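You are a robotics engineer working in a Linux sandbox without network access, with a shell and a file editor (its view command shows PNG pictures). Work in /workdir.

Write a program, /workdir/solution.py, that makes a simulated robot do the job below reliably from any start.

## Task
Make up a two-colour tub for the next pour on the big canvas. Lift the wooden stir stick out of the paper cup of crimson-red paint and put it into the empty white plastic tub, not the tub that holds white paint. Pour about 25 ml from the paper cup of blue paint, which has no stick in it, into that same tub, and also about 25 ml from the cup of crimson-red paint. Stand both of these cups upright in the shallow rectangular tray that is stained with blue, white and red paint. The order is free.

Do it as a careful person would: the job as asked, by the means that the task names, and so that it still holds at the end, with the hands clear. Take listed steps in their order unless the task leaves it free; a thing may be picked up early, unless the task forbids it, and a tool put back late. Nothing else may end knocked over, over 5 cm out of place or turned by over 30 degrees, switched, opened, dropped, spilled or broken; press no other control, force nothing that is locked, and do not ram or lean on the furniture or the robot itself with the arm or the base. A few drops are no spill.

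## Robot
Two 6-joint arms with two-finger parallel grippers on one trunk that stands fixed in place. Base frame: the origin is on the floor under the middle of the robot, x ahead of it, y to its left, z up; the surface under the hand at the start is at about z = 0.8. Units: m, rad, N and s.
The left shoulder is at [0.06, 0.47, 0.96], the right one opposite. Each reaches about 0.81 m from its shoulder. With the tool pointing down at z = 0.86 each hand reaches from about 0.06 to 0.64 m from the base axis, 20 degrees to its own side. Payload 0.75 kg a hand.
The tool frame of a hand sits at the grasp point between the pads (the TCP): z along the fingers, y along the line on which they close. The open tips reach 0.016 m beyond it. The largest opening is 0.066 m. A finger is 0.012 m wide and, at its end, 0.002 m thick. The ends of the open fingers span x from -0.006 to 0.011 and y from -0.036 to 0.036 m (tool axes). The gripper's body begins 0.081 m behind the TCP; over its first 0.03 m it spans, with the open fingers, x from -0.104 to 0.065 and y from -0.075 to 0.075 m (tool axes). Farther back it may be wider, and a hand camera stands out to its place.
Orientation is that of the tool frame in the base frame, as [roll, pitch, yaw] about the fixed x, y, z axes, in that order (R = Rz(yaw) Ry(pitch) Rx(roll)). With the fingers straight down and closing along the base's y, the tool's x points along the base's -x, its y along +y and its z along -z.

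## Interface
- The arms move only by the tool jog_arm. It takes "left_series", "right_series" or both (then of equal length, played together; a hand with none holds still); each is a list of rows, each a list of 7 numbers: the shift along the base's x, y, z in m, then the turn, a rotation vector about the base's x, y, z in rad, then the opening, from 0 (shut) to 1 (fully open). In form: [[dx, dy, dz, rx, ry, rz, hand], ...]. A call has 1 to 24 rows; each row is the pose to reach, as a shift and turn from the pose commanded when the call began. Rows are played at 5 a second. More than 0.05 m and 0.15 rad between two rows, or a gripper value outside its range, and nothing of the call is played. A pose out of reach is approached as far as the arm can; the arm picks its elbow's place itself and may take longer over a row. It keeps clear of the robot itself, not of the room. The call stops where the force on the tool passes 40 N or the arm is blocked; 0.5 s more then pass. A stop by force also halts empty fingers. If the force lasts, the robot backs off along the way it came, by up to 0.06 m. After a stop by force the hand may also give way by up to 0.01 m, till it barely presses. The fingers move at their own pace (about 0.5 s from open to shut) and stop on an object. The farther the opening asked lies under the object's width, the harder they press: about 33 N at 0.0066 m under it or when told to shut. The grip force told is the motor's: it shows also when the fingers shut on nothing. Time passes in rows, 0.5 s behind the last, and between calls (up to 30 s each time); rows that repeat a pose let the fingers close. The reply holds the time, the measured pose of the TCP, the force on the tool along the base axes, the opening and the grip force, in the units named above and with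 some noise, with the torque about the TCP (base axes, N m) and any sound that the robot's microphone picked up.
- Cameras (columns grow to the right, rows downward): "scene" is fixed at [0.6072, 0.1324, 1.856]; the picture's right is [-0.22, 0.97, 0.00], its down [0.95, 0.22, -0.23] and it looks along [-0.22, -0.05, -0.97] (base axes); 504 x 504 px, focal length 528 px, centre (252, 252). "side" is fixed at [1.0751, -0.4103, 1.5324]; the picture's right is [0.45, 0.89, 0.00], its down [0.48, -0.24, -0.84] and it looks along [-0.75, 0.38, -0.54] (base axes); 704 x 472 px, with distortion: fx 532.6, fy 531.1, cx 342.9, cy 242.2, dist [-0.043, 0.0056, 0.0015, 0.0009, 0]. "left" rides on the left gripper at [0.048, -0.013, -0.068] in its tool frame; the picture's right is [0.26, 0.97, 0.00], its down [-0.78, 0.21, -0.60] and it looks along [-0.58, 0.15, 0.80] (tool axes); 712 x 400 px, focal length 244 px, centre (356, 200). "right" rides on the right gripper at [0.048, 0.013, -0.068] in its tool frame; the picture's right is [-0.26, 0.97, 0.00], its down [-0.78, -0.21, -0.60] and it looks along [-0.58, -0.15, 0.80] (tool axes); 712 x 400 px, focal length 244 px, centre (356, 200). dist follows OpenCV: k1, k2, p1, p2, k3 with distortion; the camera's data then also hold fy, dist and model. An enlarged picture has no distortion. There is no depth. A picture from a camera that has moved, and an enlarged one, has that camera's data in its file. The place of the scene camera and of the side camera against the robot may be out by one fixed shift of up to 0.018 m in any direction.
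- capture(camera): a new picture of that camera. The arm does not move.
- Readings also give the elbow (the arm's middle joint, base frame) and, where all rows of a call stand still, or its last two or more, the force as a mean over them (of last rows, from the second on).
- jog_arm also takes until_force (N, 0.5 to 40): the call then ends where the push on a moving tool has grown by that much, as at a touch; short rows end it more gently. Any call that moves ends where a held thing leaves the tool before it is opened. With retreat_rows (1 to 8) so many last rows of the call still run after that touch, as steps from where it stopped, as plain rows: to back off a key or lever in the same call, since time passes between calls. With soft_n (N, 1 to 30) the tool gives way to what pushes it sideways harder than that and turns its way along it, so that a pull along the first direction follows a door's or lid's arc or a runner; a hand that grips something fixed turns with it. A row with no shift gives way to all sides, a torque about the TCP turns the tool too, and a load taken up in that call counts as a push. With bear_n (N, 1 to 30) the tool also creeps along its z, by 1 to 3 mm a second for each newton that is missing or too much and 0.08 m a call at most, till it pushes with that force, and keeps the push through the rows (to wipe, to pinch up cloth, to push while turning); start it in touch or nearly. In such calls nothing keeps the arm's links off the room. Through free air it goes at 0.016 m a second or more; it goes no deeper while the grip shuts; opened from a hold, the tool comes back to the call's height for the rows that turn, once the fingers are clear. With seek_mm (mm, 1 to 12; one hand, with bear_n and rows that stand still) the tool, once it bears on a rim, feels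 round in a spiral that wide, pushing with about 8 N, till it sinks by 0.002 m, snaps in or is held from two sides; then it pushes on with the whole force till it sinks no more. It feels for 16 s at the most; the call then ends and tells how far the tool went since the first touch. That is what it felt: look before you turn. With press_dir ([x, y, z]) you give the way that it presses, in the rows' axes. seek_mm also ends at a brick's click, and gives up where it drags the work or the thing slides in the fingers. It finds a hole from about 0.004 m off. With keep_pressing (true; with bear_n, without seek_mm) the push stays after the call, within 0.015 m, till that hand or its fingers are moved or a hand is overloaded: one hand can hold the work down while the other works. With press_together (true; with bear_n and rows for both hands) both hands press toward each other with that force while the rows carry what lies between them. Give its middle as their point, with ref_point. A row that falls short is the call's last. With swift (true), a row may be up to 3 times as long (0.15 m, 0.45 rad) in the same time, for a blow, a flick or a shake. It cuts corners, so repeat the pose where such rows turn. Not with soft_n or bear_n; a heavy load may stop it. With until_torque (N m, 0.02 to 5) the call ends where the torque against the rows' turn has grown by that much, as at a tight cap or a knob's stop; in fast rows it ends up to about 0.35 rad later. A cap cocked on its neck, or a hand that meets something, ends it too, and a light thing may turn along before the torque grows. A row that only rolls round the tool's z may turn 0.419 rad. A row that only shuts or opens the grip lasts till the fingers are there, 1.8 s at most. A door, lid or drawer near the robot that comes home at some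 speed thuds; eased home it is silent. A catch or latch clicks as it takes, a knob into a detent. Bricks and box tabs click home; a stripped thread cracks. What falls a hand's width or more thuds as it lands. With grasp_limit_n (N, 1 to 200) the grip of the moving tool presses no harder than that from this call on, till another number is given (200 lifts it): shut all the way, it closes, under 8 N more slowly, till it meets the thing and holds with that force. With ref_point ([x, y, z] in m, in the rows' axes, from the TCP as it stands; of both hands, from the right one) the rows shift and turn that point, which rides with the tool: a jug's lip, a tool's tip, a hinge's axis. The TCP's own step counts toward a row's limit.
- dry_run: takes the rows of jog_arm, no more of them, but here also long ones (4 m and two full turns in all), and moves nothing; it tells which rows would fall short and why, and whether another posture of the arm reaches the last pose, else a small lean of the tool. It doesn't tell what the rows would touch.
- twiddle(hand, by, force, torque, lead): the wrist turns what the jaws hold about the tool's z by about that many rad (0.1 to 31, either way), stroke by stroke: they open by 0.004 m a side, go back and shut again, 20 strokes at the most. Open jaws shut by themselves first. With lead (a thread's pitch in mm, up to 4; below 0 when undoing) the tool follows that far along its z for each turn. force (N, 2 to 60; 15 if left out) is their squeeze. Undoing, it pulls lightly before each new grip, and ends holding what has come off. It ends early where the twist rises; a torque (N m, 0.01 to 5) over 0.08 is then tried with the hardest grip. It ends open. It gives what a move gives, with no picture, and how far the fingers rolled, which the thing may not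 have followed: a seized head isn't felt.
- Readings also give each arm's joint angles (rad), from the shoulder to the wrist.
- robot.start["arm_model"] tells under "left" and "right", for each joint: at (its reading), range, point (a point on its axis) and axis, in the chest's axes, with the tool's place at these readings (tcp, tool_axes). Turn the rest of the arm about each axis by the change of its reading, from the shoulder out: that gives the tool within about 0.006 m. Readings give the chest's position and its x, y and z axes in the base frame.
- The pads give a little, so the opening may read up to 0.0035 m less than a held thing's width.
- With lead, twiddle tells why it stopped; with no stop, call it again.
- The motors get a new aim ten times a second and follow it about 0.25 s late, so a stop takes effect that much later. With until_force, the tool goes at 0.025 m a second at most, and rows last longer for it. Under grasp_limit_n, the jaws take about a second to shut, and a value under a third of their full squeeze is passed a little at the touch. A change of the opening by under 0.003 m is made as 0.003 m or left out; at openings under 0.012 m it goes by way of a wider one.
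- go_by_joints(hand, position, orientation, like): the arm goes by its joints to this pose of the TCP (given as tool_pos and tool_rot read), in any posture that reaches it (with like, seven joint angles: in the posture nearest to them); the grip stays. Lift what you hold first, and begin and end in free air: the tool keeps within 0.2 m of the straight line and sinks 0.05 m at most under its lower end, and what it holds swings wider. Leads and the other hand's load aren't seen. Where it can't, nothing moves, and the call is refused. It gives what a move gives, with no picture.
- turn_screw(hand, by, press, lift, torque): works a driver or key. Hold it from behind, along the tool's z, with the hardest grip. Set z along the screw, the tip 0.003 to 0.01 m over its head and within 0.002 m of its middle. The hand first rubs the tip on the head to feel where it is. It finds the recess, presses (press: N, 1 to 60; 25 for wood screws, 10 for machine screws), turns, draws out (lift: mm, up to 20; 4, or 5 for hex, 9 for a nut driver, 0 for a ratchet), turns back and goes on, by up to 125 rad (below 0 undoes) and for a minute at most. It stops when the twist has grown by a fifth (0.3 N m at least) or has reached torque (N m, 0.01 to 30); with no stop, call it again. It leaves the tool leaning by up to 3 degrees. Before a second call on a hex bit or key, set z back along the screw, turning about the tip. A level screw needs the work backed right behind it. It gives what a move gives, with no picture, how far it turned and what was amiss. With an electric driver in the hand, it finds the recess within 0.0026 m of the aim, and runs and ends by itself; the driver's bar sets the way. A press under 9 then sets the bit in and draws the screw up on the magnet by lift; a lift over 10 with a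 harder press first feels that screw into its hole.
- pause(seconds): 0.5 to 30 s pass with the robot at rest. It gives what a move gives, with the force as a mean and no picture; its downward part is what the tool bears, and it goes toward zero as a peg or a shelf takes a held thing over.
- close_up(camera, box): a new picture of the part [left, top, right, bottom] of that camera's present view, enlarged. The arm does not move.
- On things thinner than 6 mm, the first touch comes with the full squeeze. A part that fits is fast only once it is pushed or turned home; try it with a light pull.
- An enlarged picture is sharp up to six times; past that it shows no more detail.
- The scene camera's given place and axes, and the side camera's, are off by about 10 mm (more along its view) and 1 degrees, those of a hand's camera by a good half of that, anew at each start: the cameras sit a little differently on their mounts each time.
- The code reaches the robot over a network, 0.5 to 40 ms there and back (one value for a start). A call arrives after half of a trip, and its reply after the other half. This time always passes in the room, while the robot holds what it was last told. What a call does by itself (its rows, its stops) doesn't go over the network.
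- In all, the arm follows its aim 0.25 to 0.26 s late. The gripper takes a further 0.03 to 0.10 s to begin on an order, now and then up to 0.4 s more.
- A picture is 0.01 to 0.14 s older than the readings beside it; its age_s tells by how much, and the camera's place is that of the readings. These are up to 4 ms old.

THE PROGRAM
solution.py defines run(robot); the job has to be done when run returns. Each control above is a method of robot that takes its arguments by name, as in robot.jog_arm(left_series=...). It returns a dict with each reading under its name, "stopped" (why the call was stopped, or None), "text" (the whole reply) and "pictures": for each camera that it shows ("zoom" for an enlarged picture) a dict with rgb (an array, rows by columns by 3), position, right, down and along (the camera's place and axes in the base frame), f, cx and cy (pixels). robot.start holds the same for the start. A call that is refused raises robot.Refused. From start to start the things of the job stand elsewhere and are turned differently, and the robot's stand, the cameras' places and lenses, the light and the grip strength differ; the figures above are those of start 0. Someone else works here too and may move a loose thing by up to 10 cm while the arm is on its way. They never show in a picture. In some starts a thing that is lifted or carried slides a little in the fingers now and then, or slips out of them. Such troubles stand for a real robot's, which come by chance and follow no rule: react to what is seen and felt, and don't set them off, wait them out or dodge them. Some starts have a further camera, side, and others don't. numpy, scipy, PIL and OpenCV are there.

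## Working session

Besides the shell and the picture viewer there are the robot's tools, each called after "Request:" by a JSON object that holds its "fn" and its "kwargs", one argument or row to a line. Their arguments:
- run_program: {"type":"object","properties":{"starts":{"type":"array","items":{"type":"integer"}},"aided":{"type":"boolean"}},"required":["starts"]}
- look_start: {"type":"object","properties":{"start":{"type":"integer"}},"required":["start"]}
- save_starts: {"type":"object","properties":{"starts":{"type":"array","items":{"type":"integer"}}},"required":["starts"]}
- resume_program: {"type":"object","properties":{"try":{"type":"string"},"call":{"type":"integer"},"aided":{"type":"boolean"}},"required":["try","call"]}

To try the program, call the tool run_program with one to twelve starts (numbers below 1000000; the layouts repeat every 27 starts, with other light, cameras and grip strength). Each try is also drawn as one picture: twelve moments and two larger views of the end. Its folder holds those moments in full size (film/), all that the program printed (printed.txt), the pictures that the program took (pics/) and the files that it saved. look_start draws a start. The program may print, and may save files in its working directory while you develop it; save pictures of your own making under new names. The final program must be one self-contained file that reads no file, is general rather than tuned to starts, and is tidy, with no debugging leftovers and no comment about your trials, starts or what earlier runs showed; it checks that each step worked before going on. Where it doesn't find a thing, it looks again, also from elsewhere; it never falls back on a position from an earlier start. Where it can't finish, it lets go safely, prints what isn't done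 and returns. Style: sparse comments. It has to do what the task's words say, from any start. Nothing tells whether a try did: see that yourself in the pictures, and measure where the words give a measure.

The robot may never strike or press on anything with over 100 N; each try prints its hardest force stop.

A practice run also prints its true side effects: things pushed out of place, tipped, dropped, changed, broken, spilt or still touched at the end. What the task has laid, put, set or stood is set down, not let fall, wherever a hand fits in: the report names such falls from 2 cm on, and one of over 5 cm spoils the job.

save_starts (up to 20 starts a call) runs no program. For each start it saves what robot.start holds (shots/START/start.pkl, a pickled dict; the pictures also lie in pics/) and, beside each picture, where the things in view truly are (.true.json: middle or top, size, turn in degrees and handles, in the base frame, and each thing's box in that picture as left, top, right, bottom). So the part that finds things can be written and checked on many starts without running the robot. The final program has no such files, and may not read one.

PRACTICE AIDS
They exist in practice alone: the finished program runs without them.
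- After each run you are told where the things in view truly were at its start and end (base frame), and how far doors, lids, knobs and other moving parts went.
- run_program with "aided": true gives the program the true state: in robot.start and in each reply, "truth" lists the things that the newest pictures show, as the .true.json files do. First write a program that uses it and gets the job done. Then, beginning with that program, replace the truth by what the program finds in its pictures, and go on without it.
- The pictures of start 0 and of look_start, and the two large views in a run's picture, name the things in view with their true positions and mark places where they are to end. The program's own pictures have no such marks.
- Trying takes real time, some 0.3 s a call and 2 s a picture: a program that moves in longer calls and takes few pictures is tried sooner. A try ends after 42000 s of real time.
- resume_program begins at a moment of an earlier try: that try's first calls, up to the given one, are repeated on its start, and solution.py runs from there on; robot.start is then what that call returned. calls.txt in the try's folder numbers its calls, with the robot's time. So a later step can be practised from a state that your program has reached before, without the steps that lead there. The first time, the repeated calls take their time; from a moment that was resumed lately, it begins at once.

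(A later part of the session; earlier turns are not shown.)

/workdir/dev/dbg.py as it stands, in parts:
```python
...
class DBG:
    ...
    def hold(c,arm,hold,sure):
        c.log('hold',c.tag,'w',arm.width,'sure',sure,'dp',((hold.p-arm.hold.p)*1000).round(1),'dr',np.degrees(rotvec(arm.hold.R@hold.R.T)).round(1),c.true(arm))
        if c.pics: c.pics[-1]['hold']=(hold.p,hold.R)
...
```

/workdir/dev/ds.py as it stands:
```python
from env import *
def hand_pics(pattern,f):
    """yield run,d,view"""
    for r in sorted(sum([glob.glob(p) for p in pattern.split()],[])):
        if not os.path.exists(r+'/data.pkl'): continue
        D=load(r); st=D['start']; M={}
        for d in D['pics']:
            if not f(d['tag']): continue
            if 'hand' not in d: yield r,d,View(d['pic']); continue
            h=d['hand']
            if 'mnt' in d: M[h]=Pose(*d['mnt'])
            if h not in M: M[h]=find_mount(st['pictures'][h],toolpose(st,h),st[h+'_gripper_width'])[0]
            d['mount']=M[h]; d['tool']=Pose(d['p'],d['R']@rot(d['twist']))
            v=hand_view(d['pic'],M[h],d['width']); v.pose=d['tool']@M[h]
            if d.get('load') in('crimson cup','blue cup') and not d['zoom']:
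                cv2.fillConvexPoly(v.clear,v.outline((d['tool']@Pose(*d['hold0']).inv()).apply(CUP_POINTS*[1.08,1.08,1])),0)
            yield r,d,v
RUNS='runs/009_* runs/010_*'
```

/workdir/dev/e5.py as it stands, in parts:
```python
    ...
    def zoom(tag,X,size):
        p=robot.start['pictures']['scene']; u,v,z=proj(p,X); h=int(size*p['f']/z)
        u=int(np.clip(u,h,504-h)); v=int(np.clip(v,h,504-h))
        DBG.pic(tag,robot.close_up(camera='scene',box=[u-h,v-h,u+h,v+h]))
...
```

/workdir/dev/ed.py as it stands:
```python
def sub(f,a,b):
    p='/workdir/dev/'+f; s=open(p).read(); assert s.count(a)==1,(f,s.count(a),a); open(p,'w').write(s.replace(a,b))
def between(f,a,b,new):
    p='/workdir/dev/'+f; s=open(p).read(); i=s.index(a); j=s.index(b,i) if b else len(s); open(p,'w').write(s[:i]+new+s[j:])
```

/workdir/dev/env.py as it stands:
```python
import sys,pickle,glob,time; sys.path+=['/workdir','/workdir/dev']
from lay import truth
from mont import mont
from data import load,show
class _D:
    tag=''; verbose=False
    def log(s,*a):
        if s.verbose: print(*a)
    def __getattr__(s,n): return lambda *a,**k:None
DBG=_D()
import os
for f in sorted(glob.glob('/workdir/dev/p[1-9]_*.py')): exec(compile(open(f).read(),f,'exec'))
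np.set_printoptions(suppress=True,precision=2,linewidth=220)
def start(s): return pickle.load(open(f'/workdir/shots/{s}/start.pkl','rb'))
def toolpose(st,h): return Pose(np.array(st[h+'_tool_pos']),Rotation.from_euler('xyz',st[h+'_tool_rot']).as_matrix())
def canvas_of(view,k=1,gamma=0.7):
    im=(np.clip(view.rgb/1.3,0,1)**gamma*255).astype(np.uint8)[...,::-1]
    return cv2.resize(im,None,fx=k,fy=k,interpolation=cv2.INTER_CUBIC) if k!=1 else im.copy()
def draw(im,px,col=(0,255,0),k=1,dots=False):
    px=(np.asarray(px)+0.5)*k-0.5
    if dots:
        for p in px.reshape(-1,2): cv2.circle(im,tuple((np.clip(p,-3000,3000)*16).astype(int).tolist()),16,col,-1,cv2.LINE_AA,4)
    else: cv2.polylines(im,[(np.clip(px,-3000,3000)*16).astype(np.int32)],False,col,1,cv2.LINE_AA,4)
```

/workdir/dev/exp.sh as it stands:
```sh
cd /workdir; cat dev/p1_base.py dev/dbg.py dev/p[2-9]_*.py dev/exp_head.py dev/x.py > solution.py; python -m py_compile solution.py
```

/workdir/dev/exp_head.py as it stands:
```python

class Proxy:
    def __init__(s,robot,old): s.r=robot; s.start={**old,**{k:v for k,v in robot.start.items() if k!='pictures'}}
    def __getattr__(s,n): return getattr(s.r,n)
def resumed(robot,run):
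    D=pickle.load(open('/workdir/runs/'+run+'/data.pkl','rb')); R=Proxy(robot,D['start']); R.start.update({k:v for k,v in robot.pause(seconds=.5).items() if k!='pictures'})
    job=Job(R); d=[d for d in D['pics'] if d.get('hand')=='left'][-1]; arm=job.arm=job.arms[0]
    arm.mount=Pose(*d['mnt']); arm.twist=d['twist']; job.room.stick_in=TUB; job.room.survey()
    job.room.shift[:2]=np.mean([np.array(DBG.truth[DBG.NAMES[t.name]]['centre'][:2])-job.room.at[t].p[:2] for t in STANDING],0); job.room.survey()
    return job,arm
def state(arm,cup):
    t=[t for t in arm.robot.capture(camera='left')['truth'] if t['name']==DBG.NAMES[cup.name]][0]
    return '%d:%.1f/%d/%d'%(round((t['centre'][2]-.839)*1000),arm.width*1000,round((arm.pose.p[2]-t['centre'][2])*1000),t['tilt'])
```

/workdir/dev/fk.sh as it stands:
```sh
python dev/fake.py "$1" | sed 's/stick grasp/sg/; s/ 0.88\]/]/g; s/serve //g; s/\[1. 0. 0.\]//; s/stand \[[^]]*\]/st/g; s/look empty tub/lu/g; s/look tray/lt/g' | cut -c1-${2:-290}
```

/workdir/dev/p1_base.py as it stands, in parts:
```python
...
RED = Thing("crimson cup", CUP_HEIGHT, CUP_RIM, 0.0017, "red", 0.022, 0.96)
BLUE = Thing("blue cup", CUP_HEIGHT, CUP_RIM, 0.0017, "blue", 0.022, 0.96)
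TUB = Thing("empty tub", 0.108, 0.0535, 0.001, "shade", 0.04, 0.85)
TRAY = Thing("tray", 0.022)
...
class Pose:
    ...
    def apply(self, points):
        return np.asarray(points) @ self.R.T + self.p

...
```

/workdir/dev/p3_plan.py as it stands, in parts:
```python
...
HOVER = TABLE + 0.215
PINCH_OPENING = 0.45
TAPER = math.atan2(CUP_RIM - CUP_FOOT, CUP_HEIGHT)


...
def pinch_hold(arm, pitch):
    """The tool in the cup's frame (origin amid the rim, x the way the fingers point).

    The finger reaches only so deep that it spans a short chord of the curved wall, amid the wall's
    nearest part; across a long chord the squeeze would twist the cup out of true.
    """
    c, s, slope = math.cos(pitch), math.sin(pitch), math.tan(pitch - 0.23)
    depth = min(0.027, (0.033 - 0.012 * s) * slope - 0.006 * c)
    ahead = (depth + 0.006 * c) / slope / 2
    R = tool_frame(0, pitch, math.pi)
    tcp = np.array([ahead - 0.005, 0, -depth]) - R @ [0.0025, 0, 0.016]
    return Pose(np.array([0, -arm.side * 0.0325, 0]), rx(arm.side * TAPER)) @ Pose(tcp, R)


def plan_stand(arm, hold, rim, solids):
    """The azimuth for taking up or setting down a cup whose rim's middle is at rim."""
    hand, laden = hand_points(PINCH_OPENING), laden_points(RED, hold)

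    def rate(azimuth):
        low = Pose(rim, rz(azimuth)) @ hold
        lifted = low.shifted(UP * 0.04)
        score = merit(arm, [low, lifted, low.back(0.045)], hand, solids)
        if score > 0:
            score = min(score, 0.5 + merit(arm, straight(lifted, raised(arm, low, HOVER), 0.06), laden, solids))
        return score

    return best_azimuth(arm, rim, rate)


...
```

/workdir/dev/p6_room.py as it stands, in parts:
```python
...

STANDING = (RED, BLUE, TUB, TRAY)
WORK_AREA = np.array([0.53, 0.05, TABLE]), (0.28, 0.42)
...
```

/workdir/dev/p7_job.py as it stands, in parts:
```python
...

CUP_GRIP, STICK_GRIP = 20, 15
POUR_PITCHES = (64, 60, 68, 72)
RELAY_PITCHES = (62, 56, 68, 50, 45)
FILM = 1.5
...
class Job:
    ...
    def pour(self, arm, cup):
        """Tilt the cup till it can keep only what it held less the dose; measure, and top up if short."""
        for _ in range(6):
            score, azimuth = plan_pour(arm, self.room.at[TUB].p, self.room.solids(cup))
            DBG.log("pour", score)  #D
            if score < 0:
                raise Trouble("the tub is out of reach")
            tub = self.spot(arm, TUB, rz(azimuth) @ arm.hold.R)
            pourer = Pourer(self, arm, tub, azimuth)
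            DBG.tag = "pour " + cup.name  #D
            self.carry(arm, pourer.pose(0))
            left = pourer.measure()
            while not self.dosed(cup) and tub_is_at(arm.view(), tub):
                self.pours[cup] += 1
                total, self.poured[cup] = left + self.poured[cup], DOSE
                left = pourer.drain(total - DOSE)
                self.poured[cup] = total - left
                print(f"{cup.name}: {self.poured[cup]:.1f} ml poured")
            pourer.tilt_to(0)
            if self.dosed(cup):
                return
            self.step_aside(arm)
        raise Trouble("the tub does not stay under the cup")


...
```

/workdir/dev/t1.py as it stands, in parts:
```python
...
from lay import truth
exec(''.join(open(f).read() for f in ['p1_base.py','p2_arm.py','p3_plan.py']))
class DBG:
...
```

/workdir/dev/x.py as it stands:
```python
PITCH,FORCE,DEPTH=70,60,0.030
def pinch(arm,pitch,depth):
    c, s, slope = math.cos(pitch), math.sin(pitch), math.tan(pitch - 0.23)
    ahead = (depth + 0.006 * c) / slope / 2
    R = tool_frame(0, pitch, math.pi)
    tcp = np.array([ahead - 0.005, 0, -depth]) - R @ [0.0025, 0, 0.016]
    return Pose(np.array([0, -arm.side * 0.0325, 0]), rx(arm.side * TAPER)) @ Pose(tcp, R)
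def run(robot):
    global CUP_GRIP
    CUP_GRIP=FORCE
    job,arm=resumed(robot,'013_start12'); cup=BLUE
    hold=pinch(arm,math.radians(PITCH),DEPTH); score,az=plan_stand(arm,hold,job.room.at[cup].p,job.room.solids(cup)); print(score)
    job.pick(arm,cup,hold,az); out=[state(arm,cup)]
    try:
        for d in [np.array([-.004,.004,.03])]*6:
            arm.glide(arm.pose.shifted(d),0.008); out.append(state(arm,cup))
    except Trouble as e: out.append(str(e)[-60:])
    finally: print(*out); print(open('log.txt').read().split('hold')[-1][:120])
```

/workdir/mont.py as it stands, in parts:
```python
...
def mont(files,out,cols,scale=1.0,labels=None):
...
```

View /workdir/m1.png

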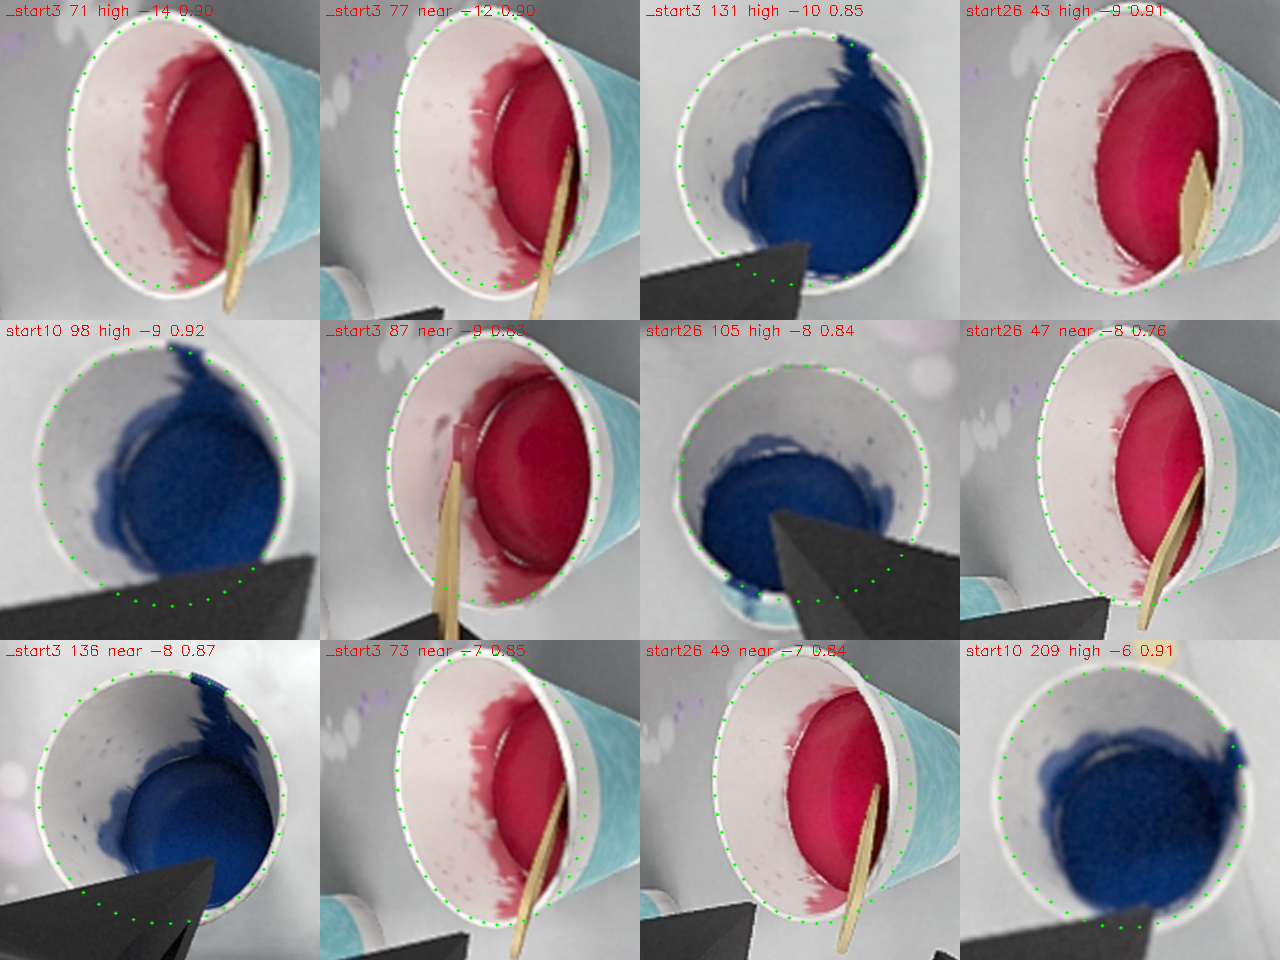

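```bash
cd /workdir && for r in runs/01[4-9]_* runs/02*; do echo "== $r"; cat $r/printed.txt | cut -c1-260; done; cat dev/fake.py; sed -n 1,12p runs/013_start8/calls.txt | cut -c1-200
```

```text
== runs/014_start8
293.9 [0.65, 0.2305, 0.9106] 0.0022 21.5 ([0.678, 0.249, 0.856], 7) None
294.8 [0.6488, 0.2308, 0.9189] 0.0022 22.1 ([0.676, 0.25, 0.865], 7) None
295.8 [0.6472, 0.2311, 0.9297] 0.0022 21.8 ([0.675, 0.25, 0.875], 7) None
296.8 [0.6453, 0.2301, 0.9403] 0.0022 22.5 ([0.673, 0.249, 0.886], 7) None
297.7 [0.6447, 0.2302, 0.9497] 0.0022 22.2 ([0.672, 0.248, 0.896], 7) None
298.7 [0.6432, 0.2304, 0.9606] 0.0022 21.9 ([0.67, 0.249, 0.906], 7) None
299.6 [0.6414, 0.2308, 0.9713] 0.0022 22.6 ([0.669, 0.249, 0.917], 7) None
300.6 [0.6402, 0.2301, 0.9816] 0.0022 22.0 ([0.668, 0.248, 0.927], 7) None
301.6 [0.6389, 0.2295, 0.9912] 0.0022 21.7 ([0.666, 0.247, 0.937], 7) None
303.2 [0.6376, 0.2295, 1.0059] 0.0 16.3 ([0.648, 0.227, 0.839], 0) stopped in row 2 (left hand): the held thing left the tool; the commanded pose is now the measured one
304.8 [0.6376, 0.2295, 1.0058] 0.0 16.6 ([0.648, 0.227, 0.839], 0) None
== runs/015_start8
289.0 [0.6484, 0.2341, 0.8736] 0.0302 0.1 ([0.675, 0.256, 0.839], 0) None
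290.2 [0.6484, 0.2345, 0.8701] 0.0302 0.1 ([0.675, 0.256, 0.839], 0) None
292.1 [0.6485, 0.2347, 0.8704] 0.0059 22.0 ([0.674, 0.258, 0.84], 1) None
293.1 [0.6471, 0.2353, 0.871] 0.0059 22.2 ([0.672, 0.258, 0.84], 1) None
294.0 [0.6444, 0.2356, 0.8775] 0.0059 22.0 ([0.669, 0.258, 0.846], 2) None
295.0 [0.642, 0.235, 0.8899] 0.0039 21.5 ([0.673, 0.253, 0.848], 5) None
296.0 [0.6391, 0.2362, 0.8941] 0.0036 22.0 ([0.669, 0.254, 0.852], 5) None
296.9 [0.6377, 0.2366, 0.9044] 0.0036 22.2 ([0.667, 0.254, 0.862], 5) None
297.9 [0.6357, 0.2371, 0.9139] 0.0036 21.9 ([0.665, 0.255, 0.871], 5) None
298.9 [0.6347, 0.2367, 0.9241] 0.0036 21.9 ([0.664, 0.254, 0.882], 5) None
299.8 [0.6333, 0.2366, 0.9345] 0.0036 21.9 ([0.663, 0.254, 0.892], 5) None
300.8 [0.6316, 0.2363, 0.9448] 0.0036 22.1 ([0.661, 0.254, 0.902], 5) None
301.8 [0.6299, 0.2359, 0.9548] 0.0036 22.3 ([0.659, 0.253, 0.912], 5) None
302.7 [0.6285, 0.2352, 0.9641] 0.0036 21.8 ([0.658, 0.252, 0.921], 5) None
303.7 [0.6274, 0.2354, 0.9752] 0.0036 21.3 ([0.657, 0.252, 0.933], 5) None
304.6 [0.6267, 0.2354, 0.9851] 0.0035 22.1 ([0.656, 0.252, 0.942], 7) None
305.6 [0.6249, 0.2343, 0.9955] 0.0034 22.0 ([0.654, 0.25, 0.952], 7) None
306.6 [0.6234, 0.2341, 1.0062] 0.0034 22.0 ([0.653, 0.25, 0.963], 7) None
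307.5 [0.6225, 0.2341, 1.0162] 0.0034 22.1 ([0.652, 0.25, 0.973], 7) None
308.5 [0.6201, 0.2333, 1.0257] 0.0034 22.3 ([0.649, 0.249, 0.983], 7) None
309.4 [0.6179, 0.2334, 1.0368] 0.0034 22.1 ([0.647, 0.249, 0.993], 7) None
310.4 [0.6168, 0.234, 1.0481] 0.0034 21.9 ([0.646, 0.249, 1.005], 7) None
311.4 [0.6154, 0.2343, 1.0629] 0.0034 21.4 ([0.645, 0.25, 1.02], 7) None
== runs/016_start12
108.9 [0.3749, 0.0638, 0.8571] 0.0063 18.7 ([0.379, 0.033, 0.843], 9) None
110.3 [0.3745, 0.0656, 0.8625] 0.0046 19.0 ([0.374, 0.034, 0.845], 13) None
111.3 [0.3746, 0.0645, 0.8716] 0.0046 18.6 ([0.374, 0.033, 0.854], 13) None
112.3 [0.3738, 0.0647, 0.8811] 0.0046 18.4 ([0.373, 0.033, 0.864], 14) None
113.3 [0.3739, 0.0646, 0.8975] 0.0046 19.2 ([0.373, 0.033, 0.88], 14) None
114.2 [0.3739, 0.064, 0.9133] 0.0046 18.6 ([0.373, 0.033, 0.896], 14) None
115.2 [0.3739, 0.0643, 0.928] 0.0046 19.2 ([0.373, 0.033, 0.911], 14) None
116.2 [0.376, 0.0626, 0.9474] 0.0046 18.6 ([0.375, 0.031, 0.93], 14) None
117.2 [0.3769, 0.0616, 0.9645] 0.0046 18.5 ([0.376, 0.03, 0.947], 14) None
118.1 [0.377, 0.0609, 0.9848] 0.0046 18.8 ([0.377, 0.03, 0.968], 13) None
120.0 [0.3764, 0.061, 1.01] 0.0 25.7 ([0.373, 0.068, 0.839], 0) STOP
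== runs/017_start12
106.3 [0.3758, 0.0606, 0.8456] 0.0296 0.1 ([0.385, 0.037, 0.84], 3) None
108.3 [0.3784, 0.0602, 0.8458] 0.0044 33.2 ([0.38, 0.03, 0.846], 23) None
109.5 [0.376, 0.0606, 0.8538] 0.0044 32.9 ([0.378, 0.031, 0.853], 24) None
110.6 [0.3757, 0.0607, 0.8704] 0.0044 32.8 ([0.377, 0.031, 0.869], 24) None
111.8 [0.3765, 0.0598, 0.8941] 0.0044 32.5 ([0.378, 0.03, 0.893], 24) None
113.0 [0.3772, 0.0591, 0.9167] 0.0044 33.3 ([0.378, 0.029, 0.916], 24) None
114.2 [0.3773, 0.0595, 0.9405] 0.0044 33.1 ([0.378, 0.03, 0.939], 24) None
115.3 [0.3795, 0.0573, 0.9731] 0.0044 32.8 ([0.381, 0.028, 0.972], 24) None
116.5 [0.3793, 0.0569, 1.0053] 0.0036 33.5 ([0.375, 0.024, 0.994], 24) None
117.7 [0.3797, 0.0566, 1.033] 0.0034 33.1 ([0.375, 0.024, 1.022], 24) None
118.7 [0.3787, 0.057, 1.0451] 0.0034 32.6 ([0.374, 0.024, 1.034], 24) None
== runs/018_start12
0.6381546901706062
45:4.6/23/2 73:4.6/23/2 105:4.6/22/2 132:4.6/22/2
 shut w 0.005 sure 0.97 dp [ 0.3 -1.6  4.9] dr [4.9 0.6 0. ] ([0.38, 0.036, 0.84], 3)
 120.0 REPLY ['heard: thud', 'stop
Traceback (most recent call last):
  File "solution.py", line 1680, in run
    arm.glide(arm.pose.shifted(d),0.008); out.append(state(arm,cup))
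    ~~~~~~~~~^^^^^^^^^^^^^^^^^^^^^^^^^^^
  File "solution.py", line 321, in glide
    self.follow(self.postures(straight(self.pose, goal, step)))
    ~~~~~~~~~~~^^^^^^^^^^^^^^^^^^^^^^^^^^^^^^^^^^^^^^^^^^^^^^^^
  File "solution.py", line 307, in follow
    self.send(list(part))
    ~~~~~~~~~^^^^^^^^^^^^
  File "solution.py", line 287, in send
    raise Trouble(f"the {self.hand} arm was stopped: {reply['stopped']}")
<run_path>.Trouble: the left arm was stopped: stopped in row 5 (left hand): the held thing left the tool; the commanded pose is now the measured one
== runs/019_start12
0.44858696075554955
47:5.3/4/9 75:5.3/5/10 105:5.3/4/10 136:5.3/4/9 166:5.3/5/9 194:5.3/5/9 196:5.3/5/9 197:5.3/5/10 198:5.3/5/10 199:5.3/5/10 197:5.3/6/10 195:5.3/6/9 194:5.3/5/9 195:5.3/5/9 164:5.3/4/9 134:5.3/5/9 105:5.3/4/9 75:5.3/4/9 45:5.3/4/9
 shut w 0.007 sure 0.894 dp [ 0.9 -0.5  1.4] dr [ 2.4 -1.2 -0. ] ([0.379, 0.035, 0.84], 3)

== runs/020_start12
0.4747736097280485
40:5.1/12/7 71:5.1/11/7 103:5.1/12/7 132:5.1/11/7 141:5.1/11/7 151:5.1/11/7 LOST
 shut w 0.005 sure 0.874 dp [ 0.6  0.5 -5.1] dr [ 4.  -7.7  0. ] ([0.376, 0.029, 0.844], 7)

== runs/021_start12
0.4747736097280485
44:5.3/9/9 75:5.3/8/9 104:5.3/9/9 134:5.3/9/8 166:5.3/8/9 195:5.3/9/9 221:5.3/8/9
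 shut w 0.006 sure 0.834 dp [ 2.7 -0.8 -2.9] dr [ 7.7 -6.7  0. ] ([0.379, 0.033, 0.842], 6)

# kinematic dry run of the job with perfect perception
from env import *
import env
class Fake:
    class Refused(Exception): pass
    def __init__(s,k):
        s.start=start(k); s.T=truth(k); s.kin={h:Kinematics(s.start,h) for h in('left','right')}
        s.q={h:np.array(s.start[h+'_joint angles'])[JOINTS] for h in s.kin}; s.w={h:.066 for h in s.kin}; s.t=0
        c=lambda n,z:Pose(at_height(s.T[n]['centre'],z),rz(np.radians(s.T[n]['yaw'])) if 'tray' in n else np.eye(3))
        s.at={RED:c('magenta paint cup',.878),BLUE:c('blue paint cup',.878),TUB:c('used mixing tub',.908),TRAY:c('drip tray',.822)}
        s.stick=RED; s.yaw=np.radians(148); s.gap=(1,'')
    def reply(s):
        r=dict(stopped=None,text='',t=s.t)
        for h,q in s.q.items():
            P=s.kin[h].forward(q); r[h+'_joint angles']=np.insert(q,2,0); r[h+'_gripper_width']=s.w[h]
            r[h+'_tool_pos']=P.p; r[h+'_tool_rot']=Rotation.from_matrix(P.R).as_euler('xyz')
        return r
    def pause(s,seconds): s.t+=seconds; return s.reply()
    def capture(s,camera): return dict(pictures={camera:s.start['pictures'][camera]})
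    def close_up(s,camera,box): return s.capture(camera)
def fake_run(k,change=None):
    R=Fake(k); G=env.__dict__; log=[]
    if change: change(R)
    job=Job(R)
    def send(arm,aims,**o):
        for q in aims:
            P=arm.kin.forward(q); R.t+=.2
            pts=laden_points(arm.load,arm.hold) if arm.load else hand_points(arm.opening)
            for th,sol in [('canvas',job.room.canvas)]+[(t.name,Solid(R.at[t].p,R.at[t].p[2],t.radius)) for t in (RED,BLUE,TUB)]:
                if sol is None or (arm.load and th==arm.load.name): continue
                if th!='canvas' and norm(sol.centre-P.p)<(.045 if 'cup' in th else 0) : continue
                if (arm.load is STICK or DBG.tag=='stick over') and th in(RED.name,TUB.name): continue
                R.gap=min(R.gap,(round(float(sol.distance(P.apply(pts)).min()),3),th+'/'+DBG.tag))
        R.t+=.5; R.q[arm.hand]=arm.aim=aims[-1]; R.w[arm.hand]=max(.006,arm.opening*.066); arm.read(R.reply())
        if arm.load in CUPS: R.at[arm.load]=Pose((arm.pose@arm.hold.inv()).p,np.eye(3))
    Arm.send=send; Arm.band=lambda s,q:np.zeros(6)+1e-6
    for a in job.arms: a.play=a.play*0; a.mount=toolpose(R.start,a.hand).inv()@camera_pose(R.start['pictures'][a.hand])
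    def seek(room,view,thing,near,span):
        if np.all(np.abs(R.at[thing].p-near)[:2]<span): room.at[thing]=R.at[thing]; return R.at[thing]
    Room.seek=seek; Room.calibrate=lambda s,a:setattr(a,'twist',np.zeros(3)+1e-9)
    def hv(s,around=None):
        v=s.window(); v.pose=s.pose@s.mount; return v
    Arm.view=hv
    G['find_canvas']=lambda v,b:Solid(np.array([0.85,R.T['magenta paint cup']['centre'][1]-0.377,0]),.908,0,(.2285,.305))
    def leaning(v,ves,rim):
        if DBG.tag=='stick left': R.stick=TUB
        if ves is not R.stick: return None
        A=stick_axes(R.yaw,ves.lean); return Pose(at_height(rim,.805)-rz(R.yaw)[:,0]*ves.floor-A[:,2]*.15,A)
    G['find_leaning']=leaning; G['stick_in_hand']=lambda *a:True; G['tub_is_at']=lambda *a:True
    G['find_held']=lambda v,c,h,r:(h,1)
    vol={RED:[60,60,35],BLUE:[60,60,35]}
    def paint(v,c,up):
        V=vol[c].pop(0) if len(vol[c])>1 else vol[c][0]
        return up,brentq(lambda l:volume(up,l)-V,-.1,.05),1
    G['find_paint']=paint
    if not hasattr(Room,'_v'): Room._v=Room.view
    cache={}
    def view(room,camera='scene',around=None):
        if 'v' not in cache:
            v=cache['v']=View(R.start['pictures']['scene']); c=at_height(R.T['magenta paint cup']['centre'],.878)
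            p=v.onto(v.project(find_rim(v,RED,c,.07)[0]),.878); v.pose=v.pose.shifted(c-p)
        return cache['v']
    Room.view=view
    DBG.log=lambda *a:log.append(' '.join('%.2f'%x if isinstance(x,float) else str(x) for x in a).replace('\n','')) if a[0] in('look','pour','serve','relay','stand','TROUBLE','stick grasp') else None
    G['Job']=lambda r:job; G['print']=lambda *a:log.append(str(a[0])) if 'poured' not in str(a[0]) else None
    t0=time.time()
    try: env.run(R)
    finally: G['Job']=type(job)
    print(k,'t%.0f cpu%.0f'%(R.t,time.time()-t0),R.gap,'|'.join(log).replace('crimson cup','R').replace('blue cup','B')[:420])
if __name__=='__main__':
    for k in eval(sys.argv[1]): fake_run(k)
1 4.2 s jog_arm
2 4.2 s capture
3 8.9 s jog_arm
4 8.9 s capture
5 9.1 s capture
6 17.9 s jog_arm
7 17.9 s capture
8 20.7 s jog_arm
9 20.7 s capture
10 23.1 s jog_arm
11 23.1 s capture
12 26.6 s jog_arm
```

```bash
cd /workdir && ls runs/021_start12/pics | tail -12 | tr '\n' ' '; cat > dev/a.py <<'E'
from ds import *
ims=[sorted(glob.glob(f'runs/{r}/pics/*zoom.png'))[-1] for r in('019_start12','021_start12')]
for r,d,v in hand_pics('runs/013_start12 runs/013_start10',lambda t:t.startswith('pour blue')):
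    if d['zoom'] and (r[-1]=='2' or d['t']>230): ims.append(canvas_of(v))
mont(ims[:8],'m1.png',3,.7)
E
python dev/a.py
```

```text
078_left.json 078_left.png 080_left.json 080_left.png 082_left.json 082_left.png 085_left.json 085_left.png 087_left.json 087_left.png 089_left.json 089_left.png 
```

View /workdir/m1.png

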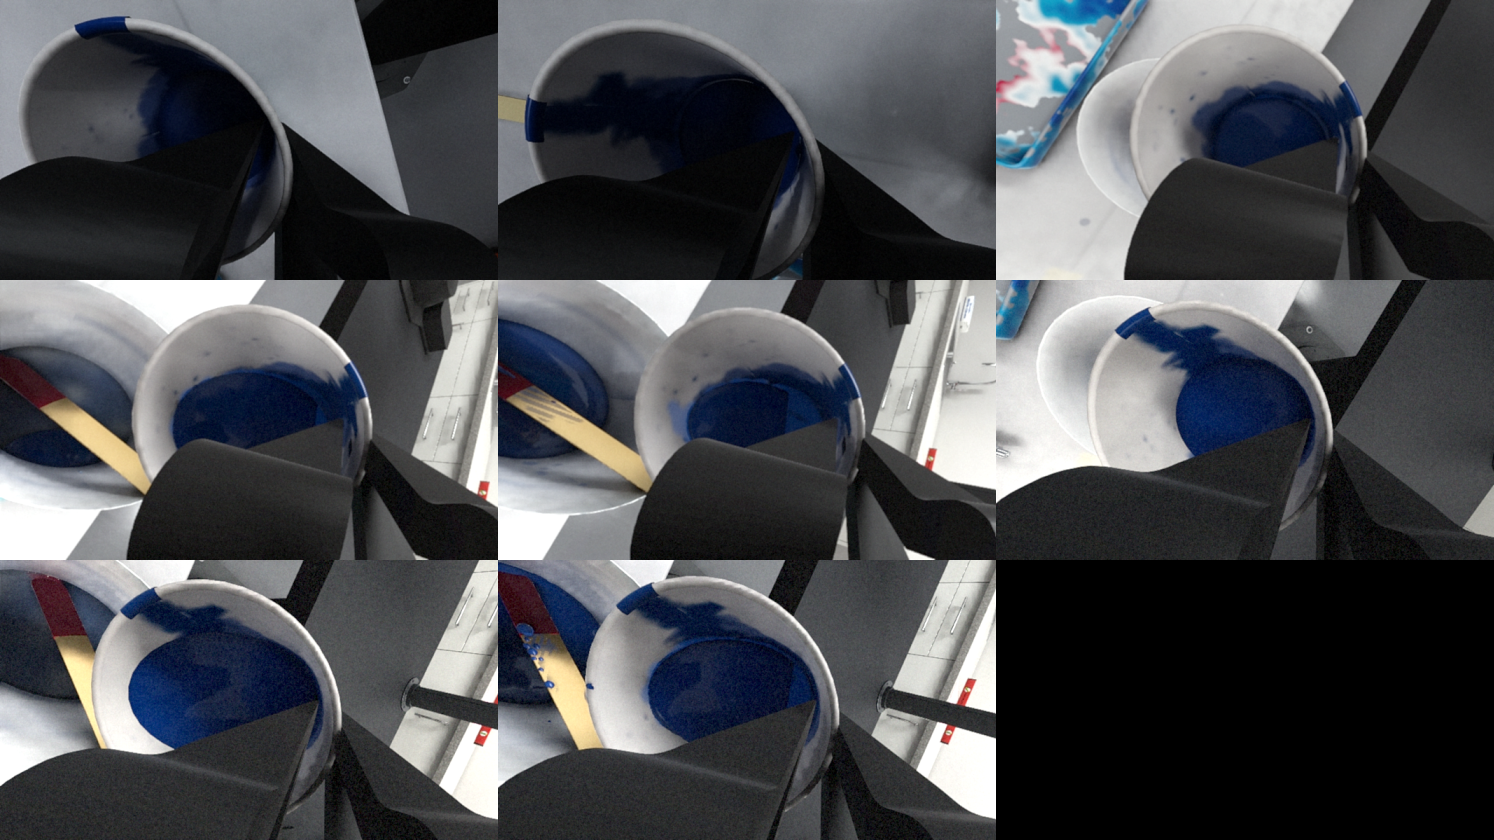

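```bash
cd /workdir && for r in runs/012_* runs/013_*; do echo "== $r $(grep poured $r/printed.txt | sed 's/ cup//; s/ ml poured//' | tr '\n' ' ')"; grep -E " paint \[| drain \[" $r/log.txt | python -c "
import sys,re
o=''
for l in sys.stdin:
    n=[float(x) for x in re.findall(r'-?\d+\.?\d*',l)]
    if 'paint' in l:
        if abs(n[1]-21.8)<.1: o+='\n  '
        o+=' [t%.1f b%.1f V%.0f s%.2f]'%(n[2],n[4],n[5],n[6])
    else: o+=' D%.1f/%.1f/true%d'%(n[1],n[2],n[-1])
print(o[1:])"; done
```

```text
== runs/012_start0 

== runs/012_start26 blue: 26.1 crimson: 22.9 
   [t21.2 b55.8 V62 s0.33] [t48.3 b55.6 V62 s0.47] D65.5/65.5/true65 [t55.2 b64.0 V35 s0.38]
   [t21.4 b45.2 V97 s0.55] [t37.7 b47.4 V90 s0.52] D56.8/57.0/true54 [t46.1 b54.4 V66 s0.45]
== runs/012_start3 blue: 26.5 crimson: 19.3 crimson: 18.1 crimson: 20.0 
   [t21.5 b54.2 V67 s0.34] [t47.0 b56.1 V61 s0.39] D66.1/66.0/true64 [t56.1 b64.8 V33 s0.31]
   [t21.1 b50.6 V80 s0.59] [t43.3 b52.3 V74 s0.52] D61.7/61.8/true60 [t51.4 b58.1 V54 s0.50] D62.0/61.9/true59 [t51.4 b58.1 V54 s0.53] D62.4/62.9/true60 [t51.3 b58.9 V51 s0.56]
== runs/012_start5 

== runs/013_start0 blue: 25.7 crimson: 26.0 
   [t21.4 b53.5 V70 s0.56] [t45.9 b55.4 V63 s0.60] D65.6/65.5/true65 [t54.7 b63.9 V36 s0.35]
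   [t21.3 b53.1 V71 s0.28] [t45.3 b53.5 V70 s0.56] D63.4/63.2/true63 [t52.6 b61.7 V42 s0.34]
== runs/013_start10 blue: 28.4 crimson: 22.2 
   [t23.5 b48.8 V86 s0.06] [t41.3 b57.3 V56 s0.12] [t50.1 b60.2 V47 s0.12]
   [t21.5 b55.9 V61 s0.09] [t48.5 b58.0 V54 s0.30] D68.8/69.0/true72 [t57.6 b68.2 V24 s0.18]
   [t21.6 b49.0 V85 s0.49] [t41.5 b48.8 V86 s0.58] D58.4/58.4/true59 [t47.9 b55.6 V62 s0.56]
== runs/013_start11 blue: 30.6 crimson: 31.0 
   [t21.9 b57.8 V55 s0.18] [t50.0 b57.5 V56 s0.28] D68.2/68.3/true70 [t57.7 b68.4 V24 s0.12]
   [t21.4 b43.9 V101 s0.55] [t35.9 b45.5 V96 s0.44] D55.5/55.7/true56 [t44.5 b55.2 V64 s0.35]
== runs/013_start12 blue: 29.9 crimson: 30.0 
   [t21.8 b54.4 V66 s0.54] [t46.8 b53.5 V70 s0.54] D63.3/63.4/true65 [t52.9 b63.0 V38 s0.31]
   [t23.3 b53.8 V68 s0.19] [t46.8 b51.7 V76 s0.51] D61.4/61.3/true63 [t50.9 b60.9 V45 s0.26]
== runs/013_start13 blue: 27.1 crimson: 37.0 
   [t21.9 b52.0 V75 s0.39] [t44.5 b52.9 V72 s0.48] D62.7/62.6/true61 [t52.0 b61.4 V43 s0.37]
   [t22.0 b44.1 V100 s0.52] [t36.5 b44.6 V99 s0.48] D54.7/55.7/true55 [t44.0 b56.2 V60 s0.36]
== runs/013_start5 blue: 34.5 crimson: 30.9 
   [t21.5 b52.7 V72 s0.49] [t45.0 b51.8 V76 s0.44] D61.5/61.7/true65 [t51.2 b62.5 V40 s0.39]
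   [t22.5 b49.9 V82 s0.15] [t43.0 b52.6 V73 s0.28] D62.4/62.5/true63 [t52.3 b62.3 V40 s0.31]
== runs/013_start8 blue: 35.7 
   [t21.3 b53.2 V71 s0.44] [t45.5 b53.0 V71 s0.48] D62.8/64.0/true66 [t51.9 b64.4 V34 s0.31]
== runs/013_start9 blue: 23.8 crimson: 26.6 
   [t23.0 b55.9 V61 s0.19] [t48.1 b58.3 V53 s0.48] D69.2/69.1/true67 [t58.3 b66.7 V28 s0.35]
   [t21.6 b45.9 V95 s0.51] [t38.4 b48.0 V89 s0.40] D57.7/57.9/true55 [t47.2 b56.1 V60 s0.32]
```

```bash
cd /workdir && cat > dev/a.py <<'E'
from ed import *
sub('p3_plan.py','depth = min(0.027, (0.033','depth = min(0.033, (0.033')
sub('p3_plan.py','''def plan_stand(arm, hold, rim, solids):''','''def pinch_depth(hold):
    return -hold.apply(FINGERTIP)[2]


def plan_stand(arm, hold, rim, solids):''')
sub('p3_plan.py','- R @ [0.0025, 0, 0.016]','- R @ FINGERTIP')
sub('p3_plan.py','''PINCH_OPENING = 0.45
''','''PINCH_OPENING = 0.45
FINGERTIP = np.array([0.0025, 0, 0.016])
''')
sub('p7_job.py','''CUP_GRIP, STICK_GRIP = 20, 15
POUR_PITCHES = (64, 60, 68, 72)
RELAY_PITCHES = (62, 56, 68, 50, 45)''','''CUP_GRIP, STICK_GRIP = 35, 25
POUR_PITCHES = (72, 69, 76)
RELAY_PITCHES = (70, 66, 62, 56, 50, 45)''')
sub('p6_room.py','STANDING = (RED, BLUE, TUB, TRAY)','STANDING = (TUB, RED, BLUE, TRAY)')
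E
python dev/a.py; time bash dev/fk.sh "range(27)" 250
```

```text
0 t308 cpu4 (0.005, 'crimson cup/near') sg 0.67 [-1. -0.  0.]|lu 0.98|B 0.43|pour 0.87|lu 0.95|lt 0.77|st 0.60|R -1.00|relay left 0.53 55.25 [0.63 0.23]|st 1.00|R 0.70|pour 0.75|lu 0.95|lt 0.36|st 0.75|Done.
1 t340 cpu7 (0.005, 'crimson cup/near') sg 0.67 [-1. -0.  0.]|lu 0.98|B 0.14|relay right 0.65 68.64 [ 0.35 -0.09 ]|B 0.14|relay right 0.65 68.64 [ 0.35 -0.09 ]|st 0.98|B 0.70|pour 0.67|lu 0.95|lt 0.80|st 0.79|R -1.00|relay left 0.53 55.25 [0.63 0.23]
2 t343 cpu5 (0.005, 'crimson cup/near') sg 0.67 [-1. -0.  0.]|lu 0.98|B -1.00|relay right 0.47 68.64 [ 0.35 -0.1  ]|B -1.00|relay right 0.47 68.64 [ 0.35 -0.1  ]|st 0.98|B 0.54|pour 0.73|lu 0.95|lt 0.80|st 0.87|R -1.00|relay left 0.53 55.25 [0.63 0.2
3 t340 cpu5 (0.005, 'crimson cup/near') sg 0.67 [-1. -0.  0.]|lu 0.98|B -1.00|relay left 0.39 49.39 [0.53 0.1 ]|st 0.99|B 0.70|pour 0.74|lu 0.95|lt 0.89|st 0.98|R -1.00|relay left 0.51 55.25 [0.66 0.32]|st 1.00|R 0.70|pour 0.74|lu 0.95|lt 0.76|st 1.0
4 t341 cpu9 (0.005, 'crimson cup/near') sg 0.68 [-1. -0.  0.]|lu 0.98|B -1.00|relay right 0.64 68.64 [ 0.45 -0.03 ]|B -1.00|relay right 0.64 68.64 [ 0.45 -0.03 ]|st 1.00|B 0.70|pour 0.78|lu 0.95|lt 0.89|st 0.99|R -1.00|relay left 0.53 55.25 [0.63 0.2
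5 t338 cpu5 (0.006, 'crimson cup/near') sg 0.56 [-1. -0.  0.]|lu 0.98|B -1.00|relay right 0.31 44.49 [0.53 0.06]|B -1.00|relay right 0.31 44.49 [0.53 0.06]|st 0.70|B 0.64|pour 0.81|lu 0.95|lt 0.80|st 0.68|R -1.00|relay left 0.44 49.39 [0.66 0.3 ]|st 
6 t344 cpu6 (0.005, 'crimson cup/near') sg 0.67 [-1. -0.  0.]|lu 0.98|B -1.00|relay right 0.46 68.64 [0.51 0.  ]|B -1.00|relay right 0.46 68.64 [0.51 0.  ]|st 0.53|B 0.53|pour 0.76|lu 0.95|lt 0.82|st 0.97|R -1.00|relay left 0.52 55.25 [0.66 0.3 ]|st 
7 t307 cpu4 (0.005, 'crimson cup/near') sg 0.67 [-1. -0.  0.]|lu 0.98|B 0.63|pour 0.56|lu 0.95|lt 0.90|st 1.00|R -1.00|relay left 0.53 55.25 [0.65 0.26]|st 1.00|R 0.70|pour 0.75|lu 0.95|lt 0.68|st 0.95|Done.
8 t308 cpu4 (0.005, 'crimson cup/near') sg 0.67 [-1. -0.  0.]|lu 0.98|B 0.52|pour 0.83|lu 0.95|lt 0.80|st 0.87|R -1.00|relay left 0.54 55.25 [0.65 0.23]|st 1.00|R 0.70|pour 0.70|lu 0.95|lt 0.68|st 0.96|Done.
9 t338 cpu7 (0.005, 'crimson cup/near') sg 0.67 [-1. -0.  0.]|lu 0.98|B 0.27|relay right 0.68 68.64 [ 0.45 -0.03 ]|B 0.27|relay right 0.68 68.64 [ 0.45 -0.03 ]|st 1.00|B 0.70|pour 0.74|lu 0.95|lt 0.88|st 0.94|R -1.00|relay left 0.54 55.25 [0.65 0.23]
10 t306 cpu5 (0.005, 'crimson cup/near') sg 0.67 [-1. -0.  0.]|lu 0.98|B 0.64|pour 0.56|lu 0.95|lt 0.67|st 0.90|R -1.00|relay left 0.54 55.25 [0.65 0.24]|st 1.00|R 0.70|pour 0.75|lu 0.95|lt 0.65|st 0.94|Done.
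11 t281 cpu4 (0.009, 'blue cup/near') sg 0.85 [-1. -0.  0.]|lu 0.98|B 0.65|pour 0.94|lu 0.95|lt 0.88|st 0.98|R 0.32|pour 0.94|lu 0.95|lt 0.65|st 0.94|Done.
12 t310 cpu5 (0.005, 'crimson cup/near') sg 0.67 [-1. -0.  0.]|lu 0.98|B 0.54|pour 0.80|lu 0.95|lt 0.85|st 1.00|R -1.00|relay left 0.54 55.25 [0.65 0.23]|st 1.00|R 0.70|pour 0.80|lu 0.95|lt 0.63|st 0.94|Done.
13 t339 cpu9 (0.005, 'crimson cup/near') sg 0.67 [-1. -0.  0.]|lu 0.98|B -1.00|relay right 0.59 68.64 [ 0.35 -0.06 ]|B -1.00|relay right 0.59 68.64 [ 0.35 -0.06 ]|st 1.00|B 0.70|pour 0.66|lu 0.95|lt 0.80|st 0.82|R -1.00|relay left 0.54 55.25 [0.65 0.
14 t312 cpu8 (0.008, 'blue cup/near') sg 0.85 [-1. -0.  0.]|lu 0.98|B 0.28|relay right 0.68 68.64 [ 0.47 -0.01 ]|B 0.28|relay right 0.68 68.64 [ 0.47 -0.01 ]|st 1.00|B 0.70|pour 0.89|lu 0.95|lt 0.91|st 1.00|R 0.33|pour 0.96|lu 0.95|lt 0.66|st 0.92|Do
15 t306 cpu6 (0.005, 'crimson cup/near') sg 0.67 [-1. -0.  0.]|lu 0.98|B 0.62|pour 0.53|lu 0.95|lt 0.57|st 0.75|R -1.00|relay left 0.54 55.25 [0.65 0.24]|st 1.00|R 0.70|pour 0.73|lu 0.95|lt 0.65|st 0.95|Done.
16 t275 cpu4 (0.009, 'blue cup/near') sg 0.85 [-1. -0.  0.]|lu 0.98|B 0.70|pour 0.81|lu 0.97|lt 0.63|st 0.81|R 0.32|pour 0.91|lu 0.97|lt 0.57|st 0.92|Done.
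17 t340 cpu9 (0.005, 'crimson cup/near') sg 0.67 [-1. -0.  0.]|lu 0.98|B -1.00|relay right 0.45 68.64 [0.51 0.  ]|B -1.00|relay right 0.45 68.64 [0.51 0.  ]|st 0.53|B 0.51|pour 0.77|lu 0.95|lt 0.87|st 0.97|R -1.00|relay left 0.54 55.25 [0.65 0.23]|st
18 t339 cpu9 (0.005, 'crimson cup/near') sg 0.67 [-1. -0.  0.]|lu 0.98|B -1.00|relay right 0.65 68.64 [ 0.47 -0.01 ]|B -1.00|relay right 0.65 68.64 [ 0.47 -0.01 ]|st 1.00|B 0.70|pour 0.72|lu 0.96|lt 0.80|st 0.96|R -1.00|relay left 0.52 55.25 [0.63 0.
19 t344 cpu8 (0.005, 'crimson cup/near') sg 0.67 [-1. -0.  0.]|lu 0.98|B -1.00|relay right 0.37 68.64 [ 0.35 -0.1  ]|B -1.00|relay right 0.37 68.64 [ 0.35 -0.1  ]|st 0.98|B 0.47|pour 0.78|lu 0.95|lt 0.81|st 0.96|R -1.00|relay left 0.52 55.25 [0.66 0.
20 t310 cpu8 (0.007, 'blue cup/near') sg 0.85 [-1. -0.  0.]|lu 0.98|B -1.00|relay right 0.62 64.87 [0.5  0.02]|B -1.00|relay right 0.62 64.87 [0.5  0.02]|st 0.71|B 0.70|pour 0.88|lu 0.95|lt 0.90|st 1.00|R 0.32|pour 0.96|lu 0.95|lt 0.53|st 0.93|Done.
21 t341 cpu9 (0.005, 'crimson cup/near') sg 0.67 [-1. -0.  0.]|lu 0.98|B -1.00|relay right 0.64 68.64 [ 0.35 -0.09 ]|B -1.00|relay right 0.64 68.64 [ 0.35 -0.09 ]|st 0.98|B 0.70|pour 0.67|lu 0.95|lt 0.80|st 0.87|R -1.00|relay left 0.54 55.25 [0.65 0.
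22 t277 cpu4 (0.009, 'blue cup/near') sg 0.85 [-1. -0.  0.]|lu 0.98|B 0.65|pour 0.76|lu 0.95|lt 0.89|st 0.97|R 0.33|pour 0.76|lu 0.95|lt 0.79|st 1.00|Done.
23 t338 cpu10 (0.005, 'crimson cup/near') sg 0.67 [-1. -0.  0.]|lu 0.98|B -1.00|relay right 0.66 68.64 [ 0.42 -0.04 ]|B -1.00|relay right 0.66 68.64 [ 0.42 -0.04 ]|st 1.00|B 0.70|pour 0.70|lu 0.95|lt 0.80|st 0.95|R -1.00|relay left 0.52 55.25 [0.68 0
24 t343 cpu8 (0.006, 'crimson cup/near') sg 0.56 [-1. -0.  0.]|lu 0.98|B -1.00|relay right 0.36 68.64 [ 0.35 -0.1  ]|B -1.00|relay right 0.36 68.64 [ 0.35 -0.1  ]|st 0.98|B 0.44|pour 0.75|lu 0.95|lt 0.77|st 0.60|R -1.00|relay left 0.44 49.39 [0.66 0.
25 t344 cpu8 (0.005, 'crimson cup/near') sg 0.67 [-1. -0.  0.]|lu 0.98|B -1.00|relay right 0.39 68.64 [ 0.35 -0.1  ]|B -1.00|relay right 0.39 68.64 [ 0.35 -0.1  ]|st 0.98|B 0.45|pour 0.74|lu 0.95|lt 0.80|st 0.96|R -1.00|relay left 0.54 55.25 [0.65 0.
26 t341 cpu8 (0.005, 'crimson cup/near') sg 0.67 [-1. -0.  0.]|lu 0.98|B -1.00|relay right 0.31 44.49 [0.52 0.06]|B -1.00|relay right 0.31 44.49 [0.52 0.06]|st 0.56|B 0.70|pour 0.74|lu 0.95|lt 0.87|st 0.77|R -1.00|relay left 0.54 55.25 [0.65 0.23]|st
real	2m59.026s
user	2m57.642s
sys	0m1.514s
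```

```bash
cd /workdir && grep -n "FINGERTIP\|^CUP_GRIP\|PITCHES = \|^STANDING" dev/p*.py | cut -c1-140
sed -i 's/^PITCH,FORCE,DEPTH=.*/PITCH,FORCE,DEPTH=64,35,0.025/' dev/x.py && bash dev/exp.sh
```

```text
dev/p3_plan.py:6:FINGERTIP = np.array([0.0025, 0, 0.016])
dev/p3_plan.py:171:    tcp = np.array([ahead - 0.005, 0, -depth]) - R @ FINGERTIP
dev/p3_plan.py:176:    return -hold.apply(FINGERTIP)[2]
dev/p6_room.py:4:STANDING = (TUB, RED, BLUE, TRAY)
dev/p7_job.py:4:CUP_GRIP, STICK_GRIP = 35, 25
dev/p7_job.py:5:POUR_PITCHES = (72, 69, 76)
dev/p7_job.py:6:RELAY_PITCHES = (70, 66, 62, 56, 50, 45)
```

Request:
{"fn": "resume_program", "kwargs": {
  "try": "013_start12",
  "call": 39,
  "aided": true
}}

```text
start 12: the program ran to its end; ended at 125 s after 32 calls; force stops 0; side effects: blue cup is still touched; picture: runs/022_start12/film.png
truly, at the start (base frame, m): magenta stir stick middle [0.675, 0.238, 0.867], turned 148.0 degrees; used mixing tub middle [0.344, 0.21, 0.854], turned -84.0 degrees; blue paint cup middle [0.38, 0.034, 0.839], turned 21.0 degrees; drip tray middle [0.52, 0.15, 0.811], turned 90.0 degrees; magenta paint cup middle [0.693, 0.227, 0.839], turned 90.0 degrees; white stir stick middle [0.427, -0.441, 0.861], turned 109.0 degrees; white paint tub middle [0.43, -0.45, 0.854], turned 90.0 degrees; airbrush middle [0.522, 0.342, 0.808], turned 179.0 degrees
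truly, at the end (base frame, m): magenta stir stick middle [0.334, 0.214, 0.862], turned 122.0 degrees; used mixing tub middle [0.344, 0.21, 0.854], turned -84.0 degrees; blue paint cup middle [0.351, 0.058, 1.06], turned 14.0 degrees; drip tray middle [0.52, 0.15, 0.811], turned 90.0 degrees; magenta paint cup middle [0.694, 0.226, 0.839], turned 90.0 degrees; white stir stick middle [0.427, -0.441, 0.861], turned 109.0 degrees; white paint tub middle [0.43, -0.45, 0.854], turned 90.0 degrees; blue stir stick middle [0.39, -0.15, 0.801], turned 90.0 degrees; white paint bottle cap middle [0.368, -0.87, 0.951], turned 130.0 degrees; upturned paper cup middle [0.654, 0.122, 0.839], turned -50.0 degrees; airbrush middle [0.522, 0.342, 0.808], turned 179.0 degrees; white paint bottle middle [0.368, -0.87, 0.878], turned 130.0 degrees
truly, parts that move: airbrush trigger slides from 0 (shut) to 3 (open) mm: -0 at the start, -0 to -0 on the way, -0 at the end
0.47551154416679653
40:4.4/24/6 73:4.4/23/6 101:4.4/24/6 132:4.4/23/6 162:4.4/23/6 192:4.4/24/6 221:4.4/23/6
 shut w 0.005 sure 0.923 dp [-0.8  1.5  0.6] dr [ 2.3 -3.8  0. ] ([0.378, 0.033, 0.842], 6)
```

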